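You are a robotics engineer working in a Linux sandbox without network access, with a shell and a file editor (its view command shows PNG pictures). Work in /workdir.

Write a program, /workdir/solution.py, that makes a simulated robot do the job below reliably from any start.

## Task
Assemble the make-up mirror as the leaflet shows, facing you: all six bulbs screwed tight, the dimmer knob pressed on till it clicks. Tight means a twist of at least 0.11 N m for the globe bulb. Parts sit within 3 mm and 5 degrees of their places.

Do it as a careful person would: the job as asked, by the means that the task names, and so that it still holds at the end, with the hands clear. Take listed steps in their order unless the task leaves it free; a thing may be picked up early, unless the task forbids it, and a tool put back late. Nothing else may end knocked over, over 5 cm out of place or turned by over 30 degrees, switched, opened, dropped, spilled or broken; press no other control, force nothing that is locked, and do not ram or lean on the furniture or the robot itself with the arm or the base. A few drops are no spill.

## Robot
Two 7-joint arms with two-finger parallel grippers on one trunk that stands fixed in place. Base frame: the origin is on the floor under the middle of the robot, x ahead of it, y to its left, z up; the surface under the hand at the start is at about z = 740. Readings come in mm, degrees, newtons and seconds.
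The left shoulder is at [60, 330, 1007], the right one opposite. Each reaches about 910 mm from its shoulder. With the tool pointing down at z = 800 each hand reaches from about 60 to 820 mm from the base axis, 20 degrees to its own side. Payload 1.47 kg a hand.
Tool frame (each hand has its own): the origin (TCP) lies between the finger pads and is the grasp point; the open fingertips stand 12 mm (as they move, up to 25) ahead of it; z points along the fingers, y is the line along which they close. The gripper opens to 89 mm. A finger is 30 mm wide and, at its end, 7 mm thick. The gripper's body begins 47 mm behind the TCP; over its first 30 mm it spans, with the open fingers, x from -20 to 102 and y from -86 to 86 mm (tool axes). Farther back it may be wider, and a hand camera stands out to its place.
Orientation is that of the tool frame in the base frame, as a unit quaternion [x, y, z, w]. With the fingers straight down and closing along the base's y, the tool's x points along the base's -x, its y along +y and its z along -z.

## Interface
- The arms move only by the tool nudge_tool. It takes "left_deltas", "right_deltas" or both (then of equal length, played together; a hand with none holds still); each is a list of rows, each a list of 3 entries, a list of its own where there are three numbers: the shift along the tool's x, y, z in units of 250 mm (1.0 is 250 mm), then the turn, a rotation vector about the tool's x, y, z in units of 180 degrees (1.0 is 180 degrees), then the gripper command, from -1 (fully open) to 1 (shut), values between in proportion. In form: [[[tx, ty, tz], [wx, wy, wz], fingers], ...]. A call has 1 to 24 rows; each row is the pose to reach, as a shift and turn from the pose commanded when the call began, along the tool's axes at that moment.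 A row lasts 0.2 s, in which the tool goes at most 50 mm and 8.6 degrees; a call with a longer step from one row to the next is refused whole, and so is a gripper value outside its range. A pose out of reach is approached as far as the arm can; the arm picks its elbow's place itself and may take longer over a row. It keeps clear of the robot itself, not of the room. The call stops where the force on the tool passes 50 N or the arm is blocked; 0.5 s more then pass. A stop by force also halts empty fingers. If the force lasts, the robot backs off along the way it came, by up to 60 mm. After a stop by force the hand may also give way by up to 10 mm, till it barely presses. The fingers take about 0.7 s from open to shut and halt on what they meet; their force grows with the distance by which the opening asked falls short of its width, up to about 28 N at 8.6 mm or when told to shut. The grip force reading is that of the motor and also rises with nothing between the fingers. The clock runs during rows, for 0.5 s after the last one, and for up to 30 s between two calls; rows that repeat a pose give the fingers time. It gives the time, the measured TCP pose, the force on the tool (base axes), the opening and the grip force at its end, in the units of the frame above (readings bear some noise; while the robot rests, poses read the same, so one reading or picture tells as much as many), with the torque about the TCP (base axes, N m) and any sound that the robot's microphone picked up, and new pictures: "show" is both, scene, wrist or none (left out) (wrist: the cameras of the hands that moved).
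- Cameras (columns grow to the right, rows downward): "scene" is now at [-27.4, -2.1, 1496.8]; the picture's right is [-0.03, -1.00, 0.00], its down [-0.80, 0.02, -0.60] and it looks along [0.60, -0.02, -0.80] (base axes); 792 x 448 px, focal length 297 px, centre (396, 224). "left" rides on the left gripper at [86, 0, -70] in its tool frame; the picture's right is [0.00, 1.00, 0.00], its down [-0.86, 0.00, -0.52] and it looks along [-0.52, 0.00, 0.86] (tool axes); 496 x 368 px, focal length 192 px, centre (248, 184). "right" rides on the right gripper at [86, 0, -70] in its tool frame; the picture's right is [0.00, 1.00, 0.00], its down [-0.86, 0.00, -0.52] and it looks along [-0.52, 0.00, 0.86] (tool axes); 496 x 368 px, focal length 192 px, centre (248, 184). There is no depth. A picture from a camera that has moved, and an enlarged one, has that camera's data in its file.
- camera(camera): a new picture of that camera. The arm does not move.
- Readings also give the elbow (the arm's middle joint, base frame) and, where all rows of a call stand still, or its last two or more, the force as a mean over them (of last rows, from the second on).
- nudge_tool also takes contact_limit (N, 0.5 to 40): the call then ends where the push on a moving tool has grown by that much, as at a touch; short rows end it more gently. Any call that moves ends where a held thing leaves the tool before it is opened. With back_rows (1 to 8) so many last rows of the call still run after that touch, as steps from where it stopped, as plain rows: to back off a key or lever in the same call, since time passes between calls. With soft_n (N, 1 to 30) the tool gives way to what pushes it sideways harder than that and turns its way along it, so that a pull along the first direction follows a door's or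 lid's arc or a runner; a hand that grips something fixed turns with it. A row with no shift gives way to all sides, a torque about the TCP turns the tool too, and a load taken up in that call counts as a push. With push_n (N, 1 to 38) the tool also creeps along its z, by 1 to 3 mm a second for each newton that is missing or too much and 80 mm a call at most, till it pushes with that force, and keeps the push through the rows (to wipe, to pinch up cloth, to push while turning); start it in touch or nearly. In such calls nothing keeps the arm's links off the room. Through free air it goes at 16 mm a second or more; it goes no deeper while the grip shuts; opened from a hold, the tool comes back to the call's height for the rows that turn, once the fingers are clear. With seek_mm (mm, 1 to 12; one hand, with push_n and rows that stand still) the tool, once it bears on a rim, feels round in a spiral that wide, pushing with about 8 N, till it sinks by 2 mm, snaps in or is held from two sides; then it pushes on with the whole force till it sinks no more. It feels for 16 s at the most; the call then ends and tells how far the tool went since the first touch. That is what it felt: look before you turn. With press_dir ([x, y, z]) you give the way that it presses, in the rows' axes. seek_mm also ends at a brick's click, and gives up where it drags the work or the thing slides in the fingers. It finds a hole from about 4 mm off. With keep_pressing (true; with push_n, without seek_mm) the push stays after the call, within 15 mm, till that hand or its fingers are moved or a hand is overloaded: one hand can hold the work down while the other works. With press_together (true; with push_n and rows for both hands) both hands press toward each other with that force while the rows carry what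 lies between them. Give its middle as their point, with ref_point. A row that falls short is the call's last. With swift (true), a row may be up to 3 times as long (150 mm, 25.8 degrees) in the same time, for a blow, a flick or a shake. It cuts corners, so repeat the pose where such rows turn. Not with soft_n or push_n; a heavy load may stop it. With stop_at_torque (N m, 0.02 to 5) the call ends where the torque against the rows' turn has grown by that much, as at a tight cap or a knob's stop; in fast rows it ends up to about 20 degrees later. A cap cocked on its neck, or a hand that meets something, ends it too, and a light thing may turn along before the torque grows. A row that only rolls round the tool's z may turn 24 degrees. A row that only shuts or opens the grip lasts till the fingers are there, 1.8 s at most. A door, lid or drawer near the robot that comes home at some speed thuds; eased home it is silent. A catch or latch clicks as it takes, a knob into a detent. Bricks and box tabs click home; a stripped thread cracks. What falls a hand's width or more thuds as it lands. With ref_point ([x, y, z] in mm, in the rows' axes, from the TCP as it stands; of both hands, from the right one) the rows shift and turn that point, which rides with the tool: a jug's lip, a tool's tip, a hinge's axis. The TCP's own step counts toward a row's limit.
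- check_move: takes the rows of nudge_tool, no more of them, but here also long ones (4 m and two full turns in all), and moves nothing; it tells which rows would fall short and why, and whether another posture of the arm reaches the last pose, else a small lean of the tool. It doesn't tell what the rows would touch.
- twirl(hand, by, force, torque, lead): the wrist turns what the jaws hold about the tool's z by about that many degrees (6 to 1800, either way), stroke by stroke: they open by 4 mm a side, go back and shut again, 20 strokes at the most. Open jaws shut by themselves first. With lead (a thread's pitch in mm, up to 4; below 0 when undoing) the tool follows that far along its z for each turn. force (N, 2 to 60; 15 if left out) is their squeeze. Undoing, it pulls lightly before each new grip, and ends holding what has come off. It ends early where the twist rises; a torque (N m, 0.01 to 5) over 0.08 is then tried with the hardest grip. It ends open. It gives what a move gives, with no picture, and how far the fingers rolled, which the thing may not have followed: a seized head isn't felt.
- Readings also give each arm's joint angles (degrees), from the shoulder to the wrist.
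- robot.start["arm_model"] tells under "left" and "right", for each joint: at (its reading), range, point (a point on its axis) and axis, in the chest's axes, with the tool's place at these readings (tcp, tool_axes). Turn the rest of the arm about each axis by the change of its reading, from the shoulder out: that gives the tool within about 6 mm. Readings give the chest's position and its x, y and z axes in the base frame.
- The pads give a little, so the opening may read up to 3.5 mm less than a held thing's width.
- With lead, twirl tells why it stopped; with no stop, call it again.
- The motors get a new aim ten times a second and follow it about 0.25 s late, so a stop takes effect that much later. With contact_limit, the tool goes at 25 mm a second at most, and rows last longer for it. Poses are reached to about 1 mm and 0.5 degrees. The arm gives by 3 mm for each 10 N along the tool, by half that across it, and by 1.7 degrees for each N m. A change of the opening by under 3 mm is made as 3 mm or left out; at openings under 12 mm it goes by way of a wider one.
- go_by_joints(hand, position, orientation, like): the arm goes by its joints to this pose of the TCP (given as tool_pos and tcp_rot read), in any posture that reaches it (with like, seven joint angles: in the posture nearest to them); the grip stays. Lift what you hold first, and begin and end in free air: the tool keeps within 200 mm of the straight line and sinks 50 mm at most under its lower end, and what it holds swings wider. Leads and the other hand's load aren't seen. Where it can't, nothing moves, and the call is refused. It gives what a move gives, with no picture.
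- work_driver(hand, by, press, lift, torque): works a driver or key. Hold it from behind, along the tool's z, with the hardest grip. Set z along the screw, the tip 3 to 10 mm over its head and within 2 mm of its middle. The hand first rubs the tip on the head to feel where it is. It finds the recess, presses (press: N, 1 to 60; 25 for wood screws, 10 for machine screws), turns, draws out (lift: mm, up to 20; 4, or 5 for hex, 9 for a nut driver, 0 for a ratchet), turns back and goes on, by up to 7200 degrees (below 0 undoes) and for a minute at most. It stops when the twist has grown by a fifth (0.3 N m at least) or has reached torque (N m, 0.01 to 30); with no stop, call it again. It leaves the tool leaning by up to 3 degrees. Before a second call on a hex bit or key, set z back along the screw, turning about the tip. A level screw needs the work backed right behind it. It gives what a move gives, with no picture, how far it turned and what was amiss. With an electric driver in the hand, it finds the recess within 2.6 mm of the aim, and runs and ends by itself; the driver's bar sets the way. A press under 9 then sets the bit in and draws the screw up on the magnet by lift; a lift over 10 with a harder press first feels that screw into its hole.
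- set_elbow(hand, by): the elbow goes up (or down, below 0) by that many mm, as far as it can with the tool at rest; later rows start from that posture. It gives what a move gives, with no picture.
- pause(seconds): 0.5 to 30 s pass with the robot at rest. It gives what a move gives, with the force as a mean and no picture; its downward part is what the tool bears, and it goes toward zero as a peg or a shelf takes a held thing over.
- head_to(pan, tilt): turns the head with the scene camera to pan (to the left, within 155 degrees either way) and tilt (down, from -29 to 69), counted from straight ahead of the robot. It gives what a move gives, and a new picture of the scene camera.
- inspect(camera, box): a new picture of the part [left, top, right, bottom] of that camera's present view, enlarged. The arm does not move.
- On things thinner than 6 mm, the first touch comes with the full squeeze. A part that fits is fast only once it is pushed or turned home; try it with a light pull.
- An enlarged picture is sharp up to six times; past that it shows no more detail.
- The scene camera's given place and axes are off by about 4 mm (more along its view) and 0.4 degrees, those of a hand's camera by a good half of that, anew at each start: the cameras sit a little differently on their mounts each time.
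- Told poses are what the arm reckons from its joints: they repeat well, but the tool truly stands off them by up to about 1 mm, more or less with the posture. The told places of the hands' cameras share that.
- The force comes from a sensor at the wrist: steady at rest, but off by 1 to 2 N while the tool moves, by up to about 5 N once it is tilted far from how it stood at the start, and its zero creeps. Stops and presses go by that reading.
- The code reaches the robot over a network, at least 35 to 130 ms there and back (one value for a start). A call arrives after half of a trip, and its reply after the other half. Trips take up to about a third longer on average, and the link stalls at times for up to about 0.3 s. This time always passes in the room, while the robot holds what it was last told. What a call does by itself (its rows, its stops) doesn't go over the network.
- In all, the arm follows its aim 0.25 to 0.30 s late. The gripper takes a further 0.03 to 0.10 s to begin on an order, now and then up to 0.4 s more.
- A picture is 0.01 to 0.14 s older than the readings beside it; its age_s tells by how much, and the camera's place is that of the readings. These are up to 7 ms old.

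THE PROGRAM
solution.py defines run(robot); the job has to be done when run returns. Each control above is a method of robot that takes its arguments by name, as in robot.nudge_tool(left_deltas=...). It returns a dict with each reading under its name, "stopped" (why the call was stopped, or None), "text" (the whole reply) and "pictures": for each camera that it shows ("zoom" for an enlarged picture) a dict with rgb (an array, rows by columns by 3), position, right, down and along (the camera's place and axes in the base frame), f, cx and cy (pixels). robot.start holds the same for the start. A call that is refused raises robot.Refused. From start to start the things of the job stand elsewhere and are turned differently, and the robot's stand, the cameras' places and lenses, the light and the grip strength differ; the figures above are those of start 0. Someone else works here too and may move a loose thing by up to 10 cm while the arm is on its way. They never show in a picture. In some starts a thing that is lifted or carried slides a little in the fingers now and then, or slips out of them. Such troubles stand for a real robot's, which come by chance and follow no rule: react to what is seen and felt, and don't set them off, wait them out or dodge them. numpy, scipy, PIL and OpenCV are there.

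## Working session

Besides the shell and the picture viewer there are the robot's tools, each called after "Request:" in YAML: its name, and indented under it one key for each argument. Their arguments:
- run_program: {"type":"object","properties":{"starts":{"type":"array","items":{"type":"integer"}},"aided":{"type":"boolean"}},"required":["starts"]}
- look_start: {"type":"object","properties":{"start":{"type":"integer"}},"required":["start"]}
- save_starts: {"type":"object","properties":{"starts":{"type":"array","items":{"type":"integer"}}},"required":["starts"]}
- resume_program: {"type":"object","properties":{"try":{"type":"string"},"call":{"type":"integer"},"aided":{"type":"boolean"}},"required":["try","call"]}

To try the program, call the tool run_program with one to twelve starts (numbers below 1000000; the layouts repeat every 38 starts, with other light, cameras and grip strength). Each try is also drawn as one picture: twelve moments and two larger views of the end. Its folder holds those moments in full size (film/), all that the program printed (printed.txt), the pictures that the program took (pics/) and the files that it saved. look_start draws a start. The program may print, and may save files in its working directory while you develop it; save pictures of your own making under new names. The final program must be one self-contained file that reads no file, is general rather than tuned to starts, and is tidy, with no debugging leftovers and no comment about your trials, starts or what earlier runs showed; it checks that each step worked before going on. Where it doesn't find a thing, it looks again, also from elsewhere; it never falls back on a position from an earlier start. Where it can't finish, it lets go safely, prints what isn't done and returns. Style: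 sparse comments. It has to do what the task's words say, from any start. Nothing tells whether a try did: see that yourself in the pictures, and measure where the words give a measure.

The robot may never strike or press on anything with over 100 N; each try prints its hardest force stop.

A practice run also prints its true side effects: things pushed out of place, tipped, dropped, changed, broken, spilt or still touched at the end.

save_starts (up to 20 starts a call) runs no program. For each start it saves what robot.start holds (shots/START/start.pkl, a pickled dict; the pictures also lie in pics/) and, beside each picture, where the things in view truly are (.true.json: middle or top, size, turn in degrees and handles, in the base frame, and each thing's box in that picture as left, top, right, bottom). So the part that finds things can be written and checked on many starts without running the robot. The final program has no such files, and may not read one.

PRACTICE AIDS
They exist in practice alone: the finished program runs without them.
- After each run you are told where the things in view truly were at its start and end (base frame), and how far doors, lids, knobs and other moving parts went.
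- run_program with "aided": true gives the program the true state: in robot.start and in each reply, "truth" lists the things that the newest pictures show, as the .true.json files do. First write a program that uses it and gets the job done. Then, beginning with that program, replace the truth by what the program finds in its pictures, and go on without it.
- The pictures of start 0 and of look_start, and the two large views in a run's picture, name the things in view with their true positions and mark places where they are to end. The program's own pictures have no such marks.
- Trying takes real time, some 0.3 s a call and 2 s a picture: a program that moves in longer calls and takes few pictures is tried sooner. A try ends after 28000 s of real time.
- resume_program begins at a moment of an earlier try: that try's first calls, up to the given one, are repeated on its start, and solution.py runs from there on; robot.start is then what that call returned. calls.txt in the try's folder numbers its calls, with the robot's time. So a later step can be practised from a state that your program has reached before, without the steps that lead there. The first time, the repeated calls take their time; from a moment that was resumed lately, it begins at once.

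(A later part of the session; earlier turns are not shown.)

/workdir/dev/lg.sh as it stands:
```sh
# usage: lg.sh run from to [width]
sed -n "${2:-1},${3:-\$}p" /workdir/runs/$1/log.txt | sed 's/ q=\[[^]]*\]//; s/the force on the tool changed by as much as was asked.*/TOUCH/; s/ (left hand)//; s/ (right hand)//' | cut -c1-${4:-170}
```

```bash
cd /workdir; cat src/i_frame.py src/j_bulbs.py
```

```text
    # -- 4: the frame

    def frame_ways(self):
        """The two ways of the hand to the top edge of the lying frame, and on up."""
        return [[shift(0, 0, 70) @ G @ shift(0, 0, -50), G @ shift(0, 0, -30), G, shift(0, 0, 170) @ G @ shift(0, 0, 60)]
                for G in (self.places['frame'] @ top_grasp(16, side, 11, PITCH) for side in (-1, 1))]

    def raise_frame(self, arm):
        """Takes the frame by its top edge, tips it up on its tongue, takes it deeper and lifts it."""
        F, ways, width = self.places['frame'], self.frame_ways(), 48

        def tipped(degrees):
            T = turn(F[:3, 0], min(degrees, 17), apply(F, (0, -100, -9))) @ F
            return turn(F[:3, 0], max(degrees - 17, 0), apply(T, TONGUE_END - 9 * Z)) @ T

        gaps = [self.room.hand_clearance(between(way[:3], 15, 8), hand_balls(width), ('frame',)).min() for way in ways]
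        side = (-1, 1)[arm.reach([(max(0, 8 - gap) if gap > 0 else np.inf, way) for gap, way in zip(gaps, ways)], width=width)]
        picture = arm.camera.look(apply(F, SOCKETS), 20)
        share, F = settle(picture, frame_outline, F)
        if share < .4:
            raise Trouble('the frame is not where it was')
        G = F @ top_grasp(16, side, 11, PITCH)
        arm.move(G @ shift(0, 0, -30), settle=1)
        if arm.move(G, step=6, settle=1, contact_limit=6) or not 26 < arm.grip(0) < 40:
            arm.grip(width)
            raise Trouble('the fingers missed the frame')
        arc = [G] + [tipped(a) @ top_grasp(18, side, 0, PITCH - a) for a in (6, 12, 17, 23, 29, PITCH)]
        arm.move(*arc[1:], step=15, settle=1)
        arm.grip(26)
        arm.move(arm.pose @ shift(0, 0, 36), step=10, settle=1)
        if not 14 < arm.grip(0) < 24:
            raise Trouble('the frame left the fingers')
        arm.held, arm.grasp = 'frame', top_grasp(54, side)
        self.raised = arm.side, arm.grasp, arc
        self.forget('frame')
        arm.move(shift(0, 0, 90) @ arm.pose, step=15, settle=1)

    def lay_frame(self):
        """Lays the frame back on its rest, the way it was raised."""
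        side, grasp, arc = self.raised
        arm = getattr(self, side)
        if arm is not self.bearer:
            self.hand_over(arm.other, [grasp])
        stand = arc[-1] @ shift(0, 0, 36) @ inv(grasp) @ arm.grasp
        arm.travel(shift(0, 0, 90) @ stand, stand, step=25)
        arm.move(shift(0, 0, 10) @ stand, step=20)
        arm.move(stand, step=2, contact_limit=3)
        arm.grip(26)
        arm.move(arc[-1], step=10, settle=1)
        arm.grip(0)
        arm.move(*arc[-2::-1], step=15, settle=1)
        self.release(arm, 48)

    def see_frame(self, camera, T, doubt=(6, 6, 6, 3, 3, 3)):
        picture = camera.look(apply(T, [*SOCKETS, TONGUE_END]), 30)
        guess = match(picture, frame_outline, [T @ turn(Z, a) for a in range(-8, 9)], 20)[1]
        return best(fit([picture], frame_outline, G, doubt, 4) for G in (T, guess))

    def check_frame(self, arm, doubt):
        """Looks how the frame hangs in the fingers."""
        if not 14 < arm.opening < 25:
            raise Slipped('the frame left the fingers')
        share, T = self.see_frame(self.scene, arm.load, doubt)
        if share < .45:
            raise Trouble('the frame is not seen in the fingers')
        arm.grasp = inv(T) @ arm.pose
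        return T

    def hand_over(self, giver, grasps):
        """The other hand takes the upright frame by one of these grasps."""
        taker, sign = giver.other, getattr(self, self.raised[0]).sign
        places = [pose((x, self.table[1] / 2 + y * sign, z), np.array([-Y, Z, -X]).T)
                  for x, y, z in ((450, 20, 1020), (420, 50, 1020), (480, 0, 1040), (400, 80, 1040))]
        U = places[giver.reach([(i, [U @ giver.grasp]) for i, U in enumerate(places)], step=30)]
        giver.move(U @ giver.grasp, settle=1)
        U = self.check_frame(giver, (3, 3, 1, 1, 1, 3))
        self.note('frame', U)
        try:
            G = U @ grasps[taker.reach([(0, [U @ G @ shift(0, 0, -100), U @ G]) for G in grasps], width=45)]
        finally:
            self.forget('frame')
        if taker.move(G, step=6, settle=1, contact_limit=6) or not 14 < taker.grip(0) < 24:
            taker.move(taker.pose, width=45, settle=3)
            taker.move(G @ shift(0, 0, -100), step=25)
            raise Trouble('the other hand missed the frame')
        giver.grip(50)
        giver.held, taker.held, taker.grasp = None, 'frame', inv(U) @ G
        giver.move(giver.pose @ shift(0, 0, -85), step=25)

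    def fit_frame(self):
        if not self.bearer:
            self.stand_bulbs(lambda: self.lying() + self.in_the_way('frame'))
            arm = self.left if self.places['frame'][1, 1] > 0 else self.right
            arm.other.park()
            self.raise_frame(arm)
        if self.bearer.side == self.raised[0]:
            sign = self.bearer.sign
            self.hand_over(self.bearer, [pointing((62 * sign, 45, 0), -sign * X, side * Y) for side in (1, -1)])
        arm = self.bearer
        self.insert_frame(arm)
        arm.press(-Z, 8, 5)
        self.release(arm, 45, 70)
        self.fitted.add('frame')
        seat = self.places['foot'] @ SEATS['frame']
        share, T = self.see_frame(self.scene, seat)
        self.note('frame', T if share > .6 else seat)

    def insert_frame(self, arm):
        """Dips a corner of the tongue into the slot, leans it against the slot's walls, rights it and lowers it."""
        side, foot = -arm.sign, self.places['foot']
        corner, nook = TONGUE_END + (23 * side, 0, 9), SLOT + (23.6 * side, -9.6, 0)

        def at(inset, height, tilt):
            lean = turn(X, 12 * tilt) @ turn(Y, 5 * side * tilt) @ pose(rotation=SEATS['frame'][:3, :3])
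            return foot @ shift(nook + (-side * inset, inset, height)) @ lean @ shift(-corner) @ arm.grasp

        def felt():
            return apply(inv(foot) @ arm.load, corner) - nook

        arm.travel(at(3, 40, 0), at(3, 10, 1), at(0, -32, 0), step=25, skip=('foot',))
        for _ in range(3):
            arm.move(at(3, 18, 0), step=15, settle=1)
            self.check_frame(arm, (3, 3, .5, .2, .2, 3))
            share, T = fit_foot(self.scene.look(foot[:3, 3], 110), foot)
            if share < .3 or norm(T[:3, 3] - foot[:3, 3]) > 4:
                raise Trouble('the foot is not where it was')
            nook = SLOT + (23.6 * side, -9.6, 0)
            arm.move(at(3, 14, 1), at(3, 5, 1), step=12, swing=3, settle=1)
            arm.move(at(3, -4.5, 1), step=1.5, settle=1, contact_limit=2)
            depth = felt()[2]
            if depth < -2:
                arm.move(at(-2.5, depth - .5, 1), step=2, settle=1)
                nook = nook + felt() * (1, 1, 0)
                arm.move(at(-.5, depth - .5, 1), at(-.5, min(depth - 1.5, -4), 0), step=8, swing=2)
                arm.move(at(-.3, -8, 0), at(.5, -14, 0), at(.5, -35, 0), step=3, contact_limit=5)
                if felt()[2] < -27:
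                    return
            arm.move(shift(0, 0, 15 - felt()[2]) @ arm.pose, step=6)
        raise Trouble('the frame does not go into its slot')

    # -- 5: the bulbs

    def fetch_bulb(self, arm, name):
        """Takes a standing bulb end on and draws it out of its holder."""
        floor = self.spot(self.holder_under(self.spot(name))) - 13 * Z

        def refit(picture, T):
            share, centre = fit_globe(picture, match(picture, globe_outline, [shift(T[:3, 3])], 12, 1)[1][:3, 3])
            aside = norm((centre - floor)[:2])
            return share * (aside < 13), pointing(centre, floor - centre if aside > 3.5 else -Z, T[:3, 0])

        self.note(name, bulb_at(level(self.spot(name), floor[2] + BULB_TIP), -Z))
        grasps = [(0, turn(Z, roll) @ shift(0, 0, -END_DEPTH), None) for roll in range(0, 360, 15)]
        self.take(arm, name, grasps, 2 * GLOBE, refit, square=True)
        taken = arm.pose
        arm.move(taken @ shift(0, 0, -20), taken @ shift(0, 0, -70), step=20, settle=1)
        self.check_bulb(arm)
        arm.source = taken @ inv(arm.grasp)

    def check_bulb(self, arm):
        """Looks how a bulb held end on sits in the fingers."""
        picture = arm.camera.look(apply(arm.load, [0 * Z, 22 * Z]), 27)
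        share, B = fit_held(picture, arm.load)
        if abs(arm.opening - 2 * GLOBE + 1.5) > 5:
            raise Slipped('the bulb left the fingers')
        if share < .45:
            raise Trouble('the bulb is not seen in the fingers')
        arm.grasp = inv(pointing(B[:3, 3], B[:3, 2], arm.pose[:3, 0])) @ arm.pose

    def socket(self, k, mouth=None):
        """A socket's pose; a seen mouth tells how the frame leans in its slot."""
        if mouth is None:
            return self.places['frame'] @ shift(SOCKETS[k])
        M = self.places['foot'] @ SEATS['frame'] @ shift(SOCKETS[k])
        lean = np.degrees((apply(inv(M), mouth)[2] + 1) / (SOCKETS[k] - TONGUE_END)[1])
        M = pose(mouth, (M @ turn(X, np.clip(lean, -2.3, 2.3)))[:3, :3])
        self.note('frame', M @ shift(-SOCKETS[k]))
        return M

    def face_socket(self, arm, k, grasp, width=None):
        """Brings the hand before a socket, with room for long strokes; gives their first roll and their span."""
        M, rolls = self.socket(k), np.arange(0, 675, 15)
        gaps = self.roomy([facing(M, TIGHT + END_DEPTH, roll) for roll in rolls], 50, ('frame', lit(k)), ())
        sweeps = [(first, span, gaps[(rolls >= first) & (rolls <= first + span)].min())
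                  for span in (300, 255, 210, 165, 135, 105) for first in rolls[:24]]
        ways = [(3000 / span + max(0, 12 - gap) / 3 if gap > 4 else np.inf,
                 [facing(M, out, first + roll) @ grasp for out, roll in ((85, 0), (LOOSE, 0), (LOOSE, span / 2), (TIGHT, span))])
                for first, span, gap in sweeps]
        return sweeps[arm.reach(ways, width=width)][:2]

    def see_socket(self, arm, k):
        M = self.socket(k)
        picture = arm.camera.look(M[:3, 3], 32)
        M = match(picture, mouth_outline, [M @ shift(0, 0, out) for out in (0, -6, 6, -12, 12)], 12, 1)[1]
        share, M = fit([picture], mouth_outline, M, (4, 4, 6, 0, 0, 0), 1.5)
        if share < .55:
            raise Trouble('a socket is not where it was')
        return self.socket(k, M[:3, 3])

    def standing_out(self, arm):
        """How far the held globe is seen to stand out from the socket."""
        share, out = fit_collar(arm.camera.look(apply(arm.load, LOOSE * Z), 26), arm.load)
        return out if share > .5 else np.nan

    def start_thread(self, arm, k, first, span):
        """Sets the held bulb into a socket and turns it till the thread holds it against a light pull."""
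        for push in (1, 1.5, 2, 2.5):
            M = self.see_socket(arm, k)
            self.check_bulb(arm)
            if angle(arm.grasp[:3, 2], Z) > 9:
                raise Trouble('the bulb sits askew in the fingers')
            axis = inv(arm.grasp)
            arm.move(facing(M, 44, first) @ arm.grasp, step=15, settle=1)
            arm.move(facing(M, LOOSE - push, first) @ arm.grasp, step=1.5, settle=1, contact_limit=4)
            if not self.standing_out(arm) > LOOSE + 1.5:
                start = arm.pose
                cocked = arm.roll(span, span * LEAD, 8, axis, stop_at_torque=.12)
                before, turned = self.standing_out(arm), rolled(start, arm.pose)
                if not cocked:
                    resisted = arm.move(arm.pose @ shift(0, 0, -2.5), step=1.25, settle=1, contact_limit=4)
                    if resisted or max(before - 1.5, TIGHT + 2) < self.standing_out(arm) < min(before + 1.5, LOOSE - .3):
                        return turned
                arm.roll(-turned, -turned * LEAD, 8, axis)
            if arm.move(facing(M, 50, first) @ arm.grasp, step=2, contact_limit=4):
                return 0
            arm.move(facing(M, 85, first) @ arm.grasp, settle=1)
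        raise Trouble('a bulb does not catch in its socket')

    def regrip(self, arm, k, first):
        """Shuts the open fingers on a globe that sits in its socket."""
        out = max(TIGHT, LOOSE - self.turned[k] * LEAD)
        B = facing(self.socket(k), out, first)
        share, B = fit_limb(arm.camera.look(B[:3, 3], 34), B, 12)
        if share < .55:
            self.see_socket(arm, k)
            del self.turned[k]
            self.fitted.remove(lit(k))
            self.forget(lit(k))
            raise Slipped('a bulb fell out of its socket')
        B = facing(self.socket(k, apply(B, out * Z)), out, first)
        self.note(lit(k), B)
        arm.move(B @ shift(0, 0, -END_DEPTH), step=15, settle=1)
        idle = arm.twist
        if abs(arm.grip(0) - 2 * GLOBE + 1.5) > 4:
            raise Trouble('the fingers missed a bulb')
        return idle

    def tighten(self, arm, k, first, span):
        """Turns a started bulb stroke by stroke, at last in small steps, till it holds the twist."""
        seated = self.turned[k] > FREE_TURNS + 150
        for _ in range(20):
            idle, start = self.regrip(arm, k, first), arm.pose
            for pace, end in ((22, min(span, FREE_TURNS - self.turned[k])), (8, span)):
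                rest = end - rolled(start, arm.pose)
                if rest > 2 * pace and not seated:
                    seated = arm.roll(rest, rest * LEAD, pace, stop_at_torque=.12)
            steps = 0
            while seated and rolled(start, arm.pose) < span and idle - arm.twist < TWIST:
                arm.roll(3, pace=3)
                steps += 1
                seated = steps < 3 or idle - arm.twist > .06
            held, turned = arm.twist, rolled(start, arm.pose)
            self.turned[k] += turned
            arm.grip(49)
            if arm.twist - held > TWIST - .02 and self.turned[k] > FREE_TURNS:
                self.tight.add(k)
                return arm.move(arm.pose @ shift(0, 0, -65), step=25)
            seated = seated or arm.twist - held > .09
            arm.roll(-turned)
        raise Trouble('a bulb does not come tight')

    def fit_bulb(self):
        """Screws in one more bulb."""
        for k in set(self.turned) - self.tight:
            arm = self.arms[k % 2]
            arm.other.park()
            return self.tighten(arm, k, *self.face_socket(arm, k, shift(0, 0, -END_DEPTH), 49))
        name = self.next_bulb()
        arm = self.arms_by(self.spot(name))[0]
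        k = max(set(range(6)) - self.tight, key=lambda k: (self.arms[k % 2] is arm, k))
        self.fetch_bulb(arm, name)
        first, span = self.face_socket(arm, k, arm.grasp)
        start = facing(self.socket(k), 0, first)
        self.turned[k] = self.start_thread(arm, k, first, span)
        self.fitted.add(lit(k))
        self.note(lit(k), arm.load)
        arm.grip(49)
        arm.held = None
        arm.roll(-rolled(start, arm.pose))
        self.tighten(arm, k, first, span)

    def frame_lean(self):
        """How far the middle of the finished frame stands ahead of its place."""
        seat = self.places['foot'] @ SEATS['frame']
        picture = self.scene.look(apply(seat, SOCKETS + TIGHT * Z), 35)
        share, T = fit([picture], lamps_outline, seat @ shift(TONGUE_END), (1, .5, 1, 3, 1.5, 1), 8)
        if share < .5:
            raise Trouble('the mirror is not where it was')
        return apply(inv(seat) @ T, -TONGUE_END)[2]

    def right_frame(self):
        """The bulbs tip the frame forward. Tipping it back slides its tongue to the slot's front wall, which holds it upright."""
        arm = self.arms_by(self.spot('foot'))[0]
        for push, limit in ((12, 1.5), (14, 3), (15, 3)):
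            self.survey()
            if self.frame_lean() < limit:
                break
            top = self.places['foot'] @ SEATS['frame'] @ shift(0, 112, 9)
            pokes = np.array([facing(top, tip_depth(0), roll) for roll in range(0, 360, 15)])
            gaps = self.roomy(pokes @ shift(0, 0, push), 0, ('frame',), ())
            ways = [(max(0, 20 - gap) if gap > 8 else np.inf, [P @ shift(0, 0, -90), P]) for P, gap in zip(pokes, gaps)]
            P = pokes[arm.reach(ways, width=0)]
            arm.move(P @ shift(0, 0, -18), step=25, settle=1)
            arm.move(P @ shift(0, 0, push), step=3, settle=1, contact_limit=6)
            arm.move(P @ shift(0, 0, -12), step=2)
            arm.move(P @ shift(0, 0, -90), step=25)
        self.righted = True

    def next_bulb(self):
        """The name of a bulb that stands in a holder and has been looked at."""
        for _ in range(6):
            if not self.loose('bulb'):
                self.search('bulb')
            self.stand_bulbs(self.lying)
            standing = [name for name in self.loose('bulb') if name not in self.lying()]
            if not standing:
                break
            name = min(standing, key=lambda n: (self.arms_by(self.spot(n))[0].parked, self.spot(n)[0]))
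            arm = self.arms_by(self.spot(name))[0]
            arm.other.park()
            if name in self.seen:
                return name
            self.look_round(arm, self.spot(name))
        raise Trouble('no bulb can be taken end on')
```

Request:
run_program:
  starts: [48,50,51,52]
  aided: true

```text
start 48: the program ran to its end; ended at 1189 s after 724 calls; force stops 0; side effects: none; picture: runs/036_start48/film.png
truly, at the start (base frame, mm): mirror foot middle [579.0, 28.0, 767.0], turned -156.0 degrees; mirror frame middle [322.0, 39.0, 789.0], turned 4.0 degrees; ring dish middle [384.0, 381.0, 761.0], turned -113.0 degrees; dimmer knob middle [484.0, -201.0, 757.0], turned -152.0 degrees; globe bulb middle [472.0, 372.0, 764.0], turned 107.0 degrees; globe bulb middle [467.0, 282.0, 768.0], turned 42.0 degrees; globe bulb middle [560.0, 349.0, 764.0], turned 37.0 degrees; globe bulb middle [400.0, -220.0, 765.0], turned 11.0 degrees; globe bulb middle [476.0, -274.0, 764.0], turned 9.0 degrees; globe bulb middle [411.0, -318.0, 764.0], turned -20.0 degrees; grey bulb board middle [455.0, 332.0, 750.0], turned -94.0 degrees; black bulb board middle [441.0, -267.0, 750.0], turned -78.0 degrees; frame rest middle [322.0, 35.0, 756.0], turned -86.0 degrees; bulb mirror leaflet middle [729.0, 370.0, 873.0], turned -92.0 degrees
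truly, at the end (base frame, mm): mirror foot middle [494.0, 17.0, 767.0], turned -91.0 degrees; mirror frame middle [516.0, 17.0, 913.0], turned -91.0 degrees; ring dish middle [477.0, 78.0, 773.0], turned -143.0 degrees; dimmer knob middle [472.0, -48.0, 770.0], turned -92.0 degrees; globe bulb middle [483.0, 91.0, 1034.0], turned -91.0 degrees; globe bulb middle [483.0, 91.0, 854.0], turned -91.0 degrees; globe bulb middle [483.0, 91.0, 944.0], turned 89.0 degrees; globe bulb middle [481.0, -57.0, 854.0], turned -91.0 degrees; globe bulb middle [481.0, -57.0, 1034.0], turned 90.0 degrees; globe bulb middle [481.0, -57.0, 944.0], turned -91.0 degrees; grey bulb board middle [455.0, 333.0, 750.0], turned -93.0 degrees; black bulb board middle [441.0, -267.0, 750.0], turned -78.0 degrees; pyjama shorts middle [606.0, -467.0, 774.0], its own corners (two of the hem, then the upper outer ends) [[616.0, -421.0, 741.0], [487.0, -430.0, 741.0], [488.0, -534.0, 745.0], [636.0, -560.0, 742.0]], the middle of its top edge [530.0, -487.0, 741.0], 18% lying open
Setback: the fingers missed the bulb.
setbacks 1 fitted 10 tight 6 cpu 201

start 50: the program ran to its end; ended at 1493 s after 994 calls; force stops 0; side effects: none; picture: runs/036_start50/film.png
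truly, at the start (base frame, mm): mirror foot middle [736.0, -102.0, 767.0], turned -92.0 degrees; mirror frame middle [526.0, -103.0, 789.0], turned -3.0 degrees; ring dish middle [686.0, 197.0, 761.0], turned -93.0 degrees; dimmer knob middle [602.0, -380.0, 757.0], turned -87.0 degrees; globe bulb middle [534.0, 170.0, 760.0], turned -129.0 degrees; globe bulb middle [766.0, 220.0, 764.0], turned -12.0 degrees; globe bulb middle [678.0, 116.0, 764.0], turned 28.0 degrees; globe bulb middle [762.0, -434.0, 764.0], turned -11.0 degrees; globe bulb middle [690.0, -235.0, 756.0], turned -56.0 degrees; globe bulb middle [614.0, -427.0, 764.0], turned 170.0 degrees; frame rest middle [525.0, -107.0, 756.0], turned -93.0 degrees; grey bulb board middle [655.0, 169.0, 750.0], turned -93.0 degrees; black bulb board middle [649.0, -398.0, 750.0], turned -84.0 degrees
truly, at the end (base frame, mm): mirror foot middle [697.0, -88.0, 767.0], turned -90.0 degrees; mirror frame middle [719.0, -88.0, 913.0], turned -90.0 degrees; ring dish middle [679.0, -28.0, 773.0], turned -142.0 degrees; dimmer knob middle [675.0, -153.0, 770.0], turned -91.0 degrees; globe bulb middle [685.0, -14.0, 944.0], turned 89.0 degrees; globe bulb middle [685.0, -14.0, 1034.0], turned 90.0 degrees; globe bulb middle [685.0, -14.0, 854.0], turned -90.0 degrees; globe bulb middle [684.0, -162.0, 854.0], turned 90.0 degrees; globe bulb middle [684.0, -162.0, 1034.0], turned -86.0 degrees; globe bulb middle [684.0, -162.0, 944.0], turned -90.0 degrees
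Setback: the fingers met something by the foot.
Setback: a bulb does not go into its holder.
Setback: a bulb does not go into its holder.
Setback: a bulb does not go into its holder.
Setback: a bulb does not go into its holder.
setbacks 5 fitted 10 tight 6 cpu 241

start 51: the program ran to its end; ended at 1201 s after 756 calls; force stops 0; side effects: none; picture: runs/036_start51/film.png
truly, at the start (base frame, mm): mirror foot middle [697.0, -100.0, 767.0], turned -8.0 degrees; mirror frame middle [437.0, -56.0, 789.0], turned -1.0 degrees; ring dish middle [604.0, 277.0, 763.0], turned 19.0 degrees; dimmer knob middle [463.0, -399.0, 757.0], turned 143.0 degrees; globe bulb middle [686.0, 274.0, 756.0], turned 26.0 degrees; globe bulb middle [522.0, 282.0, 764.0], turned -29.0 degrees; globe bulb middle [503.0, 185.0, 764.0], turned -94.0 degrees; globe bulb middle [455.0, -252.0, 759.0], turned 113.0 degrees; globe bulb middle [642.0, -369.0, 764.0], turned 21.0 degrees; globe bulb middle [560.0, -364.0, 764.0], turned 95.0 degrees; grey bulb board middle [547.0, 236.0, 750.0], turned -106.0 degrees; frame rest middle [437.0, -60.0, 756.0], turned -91.0 degrees; black bulb board middle [542.0, -333.0, 750.0], turned -83.0 degrees
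truly, at the end (base frame, mm): mirror foot middle [609.0, -47.0, 767.0], turned -90.0 degrees; mirror frame middle [630.0, -47.0, 913.0], turned -90.0 degrees; ring dish middle [591.0, 12.0, 773.0], turned 9.0 degrees; dimmer knob middle [587.0, -113.0, 770.0], turned -89.0 degrees; globe bulb middle [596.0, 26.0, 1034.0], turned 90.0 degrees; globe bulb middle [596.0, 26.0, 854.0], turned 91.0 degrees; globe bulb middle [596.0, 26.0, 944.0], turned -90.0 degrees; globe bulb middle [597.0, -122.0, 854.0], turned -90.0 degrees; globe bulb middle [597.0, -122.0, 1034.0], turned -90.0 degrees; globe bulb middle [597.0, -122.0, 944.0], turned 90.0 degrees; black bulb board middle [542.0, -334.0, 750.0], turned -82.0 degrees; grey bulb board middle [544.0, 236.0, 750.0], turned -107.0 degrees
setbacks 0 fitted 10 tight 6 cpu 211

start 52: the program ran to its end; ended at 1487 s after 944 calls; force stops 0; side effects: none; picture: runs/036_start52/film.png
truly, at the start (base frame, mm): mirror foot middle [692.0, -83.0, 767.0], turned -169.0 degrees; mirror frame middle [437.0, -79.0, 789.0], turned 1.0 degrees; ring dish middle [637.0, 256.0, 761.0], turned 91.0 degrees; dimmer knob middle [588.0, -393.0, 757.0], turned -60.0 degrees; globe bulb middle [383.0, 87.0, 756.0], turned 81.0 degrees; globe bulb middle [489.0, 253.0, 764.0], turned 58.0 degrees; globe bulb middle [661.0, 155.0, 764.0], turned -72.0 degrees; globe bulb middle [453.0, -303.0, 769.0], turned -78.0 degrees; globe bulb middle [430.0, -429.0, 766.0], turned -42.0 degrees; globe bulb middle [636.0, -295.0, 767.0], turned -27.0 degrees; grey bulb board middle [555.0, 205.0, 750.0], turned -90.0 degrees; frame rest middle [437.0, -83.0, 756.0], turned -89.0 degrees; black bulb board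 middle [555.0, -335.0, 750.0], turned -90.0 degrees
truly, at the end (base frame, mm): mirror foot middle [605.0, -41.0, 767.0], turned -90.0 degrees; mirror frame middle [627.0, -41.0, 913.0], turned -90.0 degrees; ring dish middle [587.0, 18.0, 773.0], turned 80.0 degrees; dimmer knob middle [584.0, -107.0, 770.0], turned -91.0 degrees; globe bulb middle [593.0, 33.0, 854.0], turned -90.0 degrees; globe bulb middle [593.0, 33.0, 1034.0], turned 90.0 degrees; globe bulb middle [593.0, 33.0, 944.0], turned -90.0 degrees; globe bulb middle [593.0, -115.0, 944.0], turned -90.0 degrees; globe bulb middle [593.0, -115.0, 854.0], turned -90.0 degrees; globe bulb middle [593.0, -115.0, 1034.0], turned 90.0 degrees; black bulb board middle [556.0, -336.0, 750.0], turned -88.0 degrees
Setback: the fingers missed the knob.
Setback: the bulb is not where it was.
Setback: the bulb sits askew in the fingers.
setbacks 3 fitted 10 tight 6 cpu 270
```

```bash
cd /workdir; python3 dev/an.py 036 8 2>&1 | cut -c1-260 | head -220
```

```text
===== 036_start48
      #193 t=318.2 go_b L like=[-87 -4 104 127 -34 83 122] off=6 p=[424.1 357.1 939.7] F=[1.5 -1.2 0.2] op=88.8 q=[-81 -6 98 127 -32 82 120] 
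      #194 t=319.6 go_b L like=[-76 15 103 140 -61 78 115] off=1 p=[432.9 337.3 890.6] F=[0.5 0.0 1.5] op=88.8 q=[-76 16 102 140 -61 79 116] 
      #195 t=321.0 go_b L like=[-66 35 101 154 -88 74 109] off=1 p=[415.9 236.4 830.3] F=[-0.7 0.5 1.9] op=88.8 q=[-65 34 101 154 -87 73 109] 
      #196 t=322.1 nudg2 L  p=[415.2 237.5 829.0] F=[-0.7 0.3 2.1] op=50.8 
      #198 t=323.1 nudg1 L  p=[435.4 255.3 802.0] F=[-0.6 0.4 2.0] op=50.8 
      #199 t=325.4 nudg8 L contact_limit=5 p=[450.9 268.9 776.5] F=[-0.8 0.0 1.8] op=50.8 
      #200 t=327.1 nudg1 L  p=[450.0 267.5 778.2] F=[-3.7 1.5 8.8] op=44.9 
      #201 t=329.1 nudg1 L  p=[449.6 267.1 778.7] F=[-0.8 0.5 2.0] op=51.2 
Setback: the fingers missed the bulb.
  forces [(11.9, '#657'), (12.4, '#548'), (12.9, '#542')] off [(15, '#267'), (19, '#414'), (20, '#635')]
  knob ['F=[-2.6 -2.4 11.8]', 'F=[-1.7 -3.8 16.9]', 'F=[-2.6 -2.1 21.3]'] lean ['4.99', '0.81']
===== 036_start50
      #83 t=106.3 nudg4 R push_n=5 p=[692.0 -349.2 804.1] F=[-2.0 -0.3 4.4] op=40.5 
      #84 t=108.7 nudg2 R push_n=5 seek_mm=4 p=[691.1 -349.1 794.4] F=[0.3 -0.5 0.5] op=40.5 the right tool went since the first touch: [-0.7, 0.3, -9.8] | stopped in row 2 (right hand): it sank and bears again, or i
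      #85 t=109.7 nudg1 R  p=[691.1 -349.1 794.3] F=[0.9 -0.5 -0.7] op=50.3 
      #86 t=110.8 nudg3 R  p=[690.1 -288.2 816.1] F=[1.0 -0.5 -0.7] op=50.3 
      >> take right foot
      #87 t=114.8 nudg12 R  p=[720.8 -99.3 845.8] F=[-0.5 -0.2 -0.2] op=76.3 
      #89 t=116.5 nudg1 R  p=[741.0 -100.6 814.3] F=[-0.5 -0.3 -0.1] op=76.3 
      #90 t=117.6 nudg8 R contact_limit=5 p=[742.3 -99.2 812.5] F=[-0.4 0.1 -0.1] op=76.3 stopped in row 3 (right hand): touch; the commanded pose now lies on the row's line, as far along as the tool got
Setback: the fingers met something by the foot.
      >> check_hold left
         grasp [0.4 -0.0 14.1] axis [0.80 -0.01 0.60]
          bulb 26 at [637.9 141.7 838.4] err [0.9 0.7 1.4] yaw 93.4/166.0 tilt 0.5/0 (#305)
      #306 t=422.5 nudg4 L  p=[627.8 141.9 813.6] F=[0.0 0.7 -0.9] op=39.3 
      #307 t=424.6 nudg10 L contact_limit=2.5 p=[628.3 142.3 802.8] F=[0.1 0.1 0.5] op=39.3 stopped in row 8 (left hand): touch; the commanded pose now lies on the row's line, as far along as the tool got
      #308 t=425.9 nudg4 L push_n=5 p=[628.7 141.1 802.5] F=[-0.2 1.1 5.8] op=39.3 
      #309 t=442.7 nudg2 L push_n=5 seek_mm=4 p=[626.0 136.5 803.8] F=[3.1 1.4 3.1] op=39.3 the left tool went since the first touch: [-2.4, -4.6, 1.0]
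      #310 t=444.0 nudg4 L push_n=5 p=[626.0 136.6 803.4] F=[2.4 1.8 4.5] op=39.3 
Setback: a bulb does not go into its holder.
         grasp [-1.5 0.0 12.6] axis [0.79 -0.00 0.62]
          bulb 31 at [616.9 184.8 841.4] err [0.9 0.8 1.4] yaw 93.6/-177.0 tilt 1.0/1 (#353)
      #354 t=496.7 nudg4 L  p=[606.3 185.3 811.4] F=[-0.3 0.5 -0.1] op=38.8 
      #355 t=498.4 nudg10 L contact_limit=2.5 p=[606.4 185.2 805.6] F=[-0.3 0.4 -0.1] op=38.8 stopped in row 6 (left hand): touch; the commanded pose now lies on the row's line, as far along as the tool got
      #356 t=499.7 nudg4 L push_n=5 p=[606.7 185.1 802.5] F=[-0.1 0.1 6.2] op=38.8 
      #357 t=501.1 nudg4 L push_n=5 p=[606.5 184.6 802.8] F=[-0.4 0.8 5.1] op=38.8 
      #358 t=517.9 nudg2 L push_n=5 seek_mm=4 p=[604.0 186.0 802.8] F=[-2.1 -2.0 4.4] op=38.8 the left tool went since the first touch: [-2.6, 1.6, -0.1]
      #359 t=519.2 nudg4 L push_n=5 p=[604.1 186.0 802.6] F=[-1.7 -1.8 4.4] op=38.8 
Setback: a bulb does not go into its holder.
         grasp [-0.8 0.1 13.9] axis [0.79 -0.01 0.61]
          bulb 36 at [599.0 218.3 838.5] err [1.0 0.3 1.5] yaw 93.4/-178.0 tilt 0.1/2 (#421)
      #422 t=602.8 nudg4 L  p=[588.2 219.0 813.3] F=[-0.5 0.3 0.0] op=38.8 
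      #423 t=604.5 nudg10 L contact_limit=2.5 p=[588.2 219.2 806.8] F=[-0.1 0.7 0.1] op=38.8 stopped in row 6 (left hand): touch; the commanded pose now lies on the row's line, as far along as the tool got
      #424 t=605.8 nudg4 L push_n=5 p=[588.2 219.0 801.7] F=[0.1 0.9 5.0] op=38.8 
      #425 t=607.2 nudg4 L push_n=5 p=[588.2 219.0 801.7] F=[-0.3 0.8 4.8] op=38.8 
      #426 t=624.0 nudg2 L push_n=5 seek_mm=4 p=[589.4 222.1 801.0] F=[-5.5 2.3 5.6] op=38.8 the left tool went since the first touch: [1.3, 3.1, -0.5]
      #427 t=625.3 nudg4 L push_n=5 p=[591.2 222.0 801.2] F=[-2.7 1.2 4.8] op=38.8 
Setback: a bulb does not go into its holder.
      >> check_hold left
         grasp [-4.1 -0.1 10.7] axis [0.83 -0.00 0.56]
          bulb 43 at [586.2 261.4 843.5] err [0.2 0.4 1.5] yaw 93.6/-178.0 tilt 2.7/1 (#468)
      #469 t=678.3 nudg4 L  p=[575.5 260.5 807.4] F=[-0.4 0.5 0.0] op=38.8 
      #470 t=679.7 nudg10 L contact_limit=2.5 p=[575.8 260.8 803.0] F=[-0.7 0.6 0.8] op=38.8 stopped in row 5 (left hand): touch; the commanded pose now lies on the row's line, as far along as the tool got
      #471 t=681.1 nudg4 L push_n=5 p=[575.7 261.1 802.5] F=[-1.0 1.0 4.4] op=38.8 
      #472 t=697.9 nudg2 L push_n=5 seek_mm=4 p=[568.7 260.5 800.2] F=[2.4 -2.8 4.0] op=38.8 the left tool went since the first touch: [-7.1, -0.7, -2.2]
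      #473 t=699.2 nudg4 L push_n=5 p=[568.4 261.0 799.9] F=[2.0 -3.2 6.6] op=38.8 
Setback: a bulb does not go into its holder.
  forces [(10.6, '#111'), (11.0, '#110'), (11.0, '#112')] off [(15, '#463'), (16, '#915'), (24, '#464')]
  knob ['F=[-3.0 -1.1 12.2]', 'F=[-5.5 -2.0 18.5]'] lean ['5.11', '1.01']
===== 036_start51
  forces [(11.4, '#62'), (12.0, '#64'), (12.1, '#63')] off [(9, '#310'), (13, '#472'), (15, '#315')]
  knob ['F=[-1.6 -0.4 11.5]', 'F=[-4.4 -0.1 18.9]'] lean ['3.00', '-1.10']
===== 036_start52
          knob at [588.2 -391.9 757.0] err [0.2 1.1 -0.0] yaw -0.0/-60.0 tilt 0.0/0 (#74)
          bulb 19 at [635.9 -293.8 768.6] err [-0.1 1.2 1.6] yaw 154.6/-27.0 tilt 91.6/88 (#74)
      >> take right knob
      #76 t=115.2 nudg7 R  p=[588.5 -393.3 848.7] F=[0.5 -0.3 0.2] op=36.3 
      #78 t=116.3 nudg1 R  p=[587.6 -392.6 811.6] F=[0.6 -0.7 0.3] op=36.3 
      #79 t=118.6 nudg8 R contact_limit=5 p=[587.6 -392.7 777.9] F=[0.5 0.0 0.2] op=36.3 
      #80 t=119.8 nudg1 R  p=[587.6 -392.7 777.9] F=[0.4 -0.3 0.1] op=0.0 
      #81 t=121.1 nudg1 R  p=[587.6 -392.7 777.9] F=[0.7 0.0 0.0] op=36.6 
Setback: the fingers missed the knob.
          knob at [583.1 -107.1 769.5] err [-0.9 -0.1 -0.5] yaw -89.8/-91.0 tilt 0.0/0 (#368)
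      >> fit_bulb
      #369 t=576.5 go_b L like=[-87 -24 101 74 15 101 -42] off=1 p=[481.0 73.6 1154.2] F=[-1.8 -1.2 -0.1] op=49.6 q=[-87 -24 102 74 14 100 -41] 
      #370 t=578.0 go_b L like=[-65 -27 69 92 13 94 -25] off=2 p=[478.2 187.2 1155.8] F=[-1.4 -0.8 0.5] op=49.6 q=[-66 -28 69 92 15 94 -27] 
      #371 t=579.7 go_b L like=[-37 -35 34 111 7 93 -13] off=1 p=[394.1 288.5 1162.4] F=[-1.7 -0.8 -0.1] op=49.6 q=[-36 -35 34 111 7 93 -13] 
      #372 t=581.4 go_b L like=[-8 -42 0 130 0 92 0] off=0 p=[315.6 365.9 1102.1] F=[-0.8 -0.1 0.0] op=49.6 q=[-8 -42 -0 130 -0 92 0] 
      >> take right bulb 23
      #373 t=586.4 nudg14 R  p=[453.9 -305.2 866.4] F=[0.9 -0.2 -0.2] op=50.7 
Setback: the bulb is not where it was.
      #488 t=750.2 go_b R like=[65 -5 -5 161 -93 158 -22] off=0 p=[285.5 -268.9 1207.7] F=[5.9 5.0 2.7] op=40.3 q=[65 -5 -5 161 -94 158 -22] 
      #489 t=751.4 go_b R like=[51 6 5 157 -106 146 -6] off=1 p=[367.7 -219.4 1157.5] F=[5.4 5.6 2.7] op=40.3 q=[50 6 6 157 -106 146 -6] 
      #490 t=752.6 go_b R like=[37 17 15 153 -118 135 10] off=1 p=[444.2 -177.8 1069.0] F=[5.3 6.2 1.9] op=40.3 q=[38 18 15 153 -118 135 10] 
      #491 t=753.8 go_b R like=[23 29 26 149 -130 123 26] off=1 p=[496.0 -145.7 957.6] F=[4.4 5.8 1.3] op=40.3 q=[24 28 24 149 -130 123 26] 
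      #492 t=755.0 go_b R like=[9 40 36 144 -142 112 42] off=3 p=[517.5 -111.7 851.7] F=[3.4 5.4 0.4] op=40.3 q=[12 39 34 144 -140 111 44] 
         face_socket: (np.int64(240), 135)
         see_socket: 5 [612.5 -115.0 855.1] z [-1.000 -0.004 0.025] vs seat [0.0 1.5 -3.3]
         check_bulb: grasp [-1.84 -0.42 8.58] axis [0.138 -0.077 0.987]
Setback: the bulb sits askew in the fingers.
  forces [(10.3, '#66'), (10.4, '#64'), (10.9, '#63')] off [(24, '#855'), (30, '#297'), (35, '#856')]
  knob ['F=[-2.6 -0.3 12.9]', 'F=[-3.6 -0.7 18.0]'] lean ['4.28', '0.23']
```

```bash
cd /workdir; sh dev/lg.sh 036_start50 280 315 230
```

```text
>> stand_bulb left bulb 25
>> take left bulb 25
#224 t=314.6 go_b L like=[1 -19 0 121 -3 73 3] off=0 p=[461.8 330.8 1061.4] F=[0.0 0.1 0.0] T=[-0.01 -0.01 0.00] op=66.5 
#225 t=315.8 go_b L like=[10 4 1 113 -6 53 5] off=5 p=[582.7 245.1 975.7] F=[-0.3 -0.4 -0.3] T=[0.04 -0.05 0.00] op=66.5 
#226 t=317.0 go_b L like=[18 28 2 105 -9 34 8] off=1 p=[646.5 125.7 848.4] F=[0.7 0.5 -0.7] T=[-0.10 0.08 -0.01] op=66.5 
#227 t=318.8 nudg2 L  p=[648.7 123.3 848.6] F=[-0.2 0.2 -0.3] T=[-0.05 -0.05 0.00] op=50.3 
#229 t=320.4 nudg1 L  p=[657.7 123.4 812.1] F=[-0.1 -0.3 0.1] T=[0.03 -0.03 0.02] op=50.3 
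#230 t=323.3 nudg8 L contact_limit=5 p=[665.8 122.8 779.1] F=[0.2 0.1 0.0] T=[-0.03 0.02 0.01] op=50.3 
#231 t=324.8 nudg1 L  p=[666.7 123.6 780.9] F=[0.7 1.6 3.0] T=[0.05 -0.05 0.03] op=40.0 
   grasp [-0.6 1.1 14.3] axis [0.79 0.28 0.55] tool [0.26 -0.01 -0.97]
#232 t=326.4 nudg5 L  p=[665.8 123.2 834.3] F=[0.2 0.2 -0.8] T=[-0.05 -0.01 -0.01] op=40.0 
>> check_hold left
   grasp [-0.5 -0.0 14.4] axis [0.79 0.27 0.55]
    bulb 25 at [676.9 118.1 817.2] err [-1.1 1.1 -0.8] yaw -118.8/33.0 tilt 69.2/70 (#233)
#234 t=329.3 go_b L like=[31 29 -9 108 -35 31 3] off=1 p=[644.3 141.1 831.8] F=[-0.2 0.1 -0.4] T=[-0.03 -0.08 -0.01] op=40.0 
#235 t=330.6 go_b L like=[45 25 -22 116 -60 29 -3] off=1 p=[626.6 148.2 845.5] F=[0.0 0.2 -0.2] T=[-0.06 -0.05 -0.01] op=40.0 
#236 t=331.8 go_b L like=[58 22 -34 124 -86 27 -8] off=3 p=[601.9 146.6 856.1] F=[-0.1 0.6 -0.4] T=[-0.07 -0.10 -0.04] op=40.0 
#237 t=333.1 go_b L like=[72 18 -46 132 -111 24 -14] off=3 p=[566.0 142.0 856.4] F=[0.3 -0.1 -0.8] T=[-0.04 -0.09 0.03] op=40.0 
>> check_hold left
   grasp [-0.5 -0.0 14.4] axis [0.79 0.27 0.55]
    bulb 25 at [577.4 145.0 838.9] err [0.4 1.0 0.9] yaw 123.4/-122.0 tilt 0.2/1 (#238)
#239 t=334.9 nudg4 L  p=[567.7 140.5 812.0] F=[0.2 0.3 -0.6] T=[-0.06 -0.09 0.00] op=40.0 
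#240 t=337.6 nudg10 L contact_limit=2.5 p=[567.7 140.9 796.7] F=[0.2 0.6 0.0] T=[-0.11 -0.05 -0.05] op=40.0 stopped in row 10: TOUCH
#241 t=338.5 nudg1 L  p=[567.7 140.9 796.7] F=[0.3 0.3 -0.2] T=[-0.08 -0.06 0.00] op=50.3 
#242 t=339.7 nudg3 L  p=[514.0 131.2 833.1] F=[0.0 0.1 -1.2] T=[-0.03 -0.19 0.01] op=50.3 
>> stand_bulb left bulb 22
>> take left bulb 22
#243 t=343.5 go_b L like=[83 1 -54 136 -102 32 2] off=3 p=[552.6 134.6 929.1] F=[-0.3 0.6 0.1] T=[-0.09 -0.06 -0.05] op=50.3 
#244 t=344.5 go_b L like=[94 -11 -69 133 -93 31 14] off=5 p=[579.0 158.2 981.1] F=[0.4 0.3 -0.1] T=[-0.07 -0.04 -0.01] op=50.3 
#245 t=345.7 go_b L like=[105 -23 -85 130 -85 30 26] off=2 p=[599.9 188.4 972.9] F=[0.2 0.8 -0.1] T=[-0.11 -0.04 -0.05] op=50.3 
#246 t=346.8 go_b L like=[122 -35 -104 117 -79 30 35] off=1 p=[669.6 213.6 958.6] F=[0.0 0.3 -0.2] T=[-0.08 -0.06 -0.01] op=50.3 
#247 t=347.9 go_b L like=[139 -49 -123 103 -75 31 45] off=2 p=[713.7 230.8 840.1] F=[-0.3 0.7 0.1] T=[-0.13 -0.04 -0.02] op=50.3 
#249 t=348.9 nudg1 L  p=[732.0 220.5 807.1] F=[0.0 0.2 -0.2] T=[-0.05 -0.04 0.01] op=50.3 
#250 t=351.1 nudg8 L contact_limit=5 p=[748.4 219.3 779.1] F=[0.0 0.3 -0.5] T=[-0.07 -0.07 0.00] op=50.3 
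#251 t=352.3 nudg1 L  p=[748.4 219.6 779.2] F=[0.2 0.7 0.0] T=[-0.03 -0.07 0.00] op=38.8 
   grasp [-0.3 0.7 14.0] axis [0.64 -0.01 0.77] tool [0.50 -0.04 -0.86]
```

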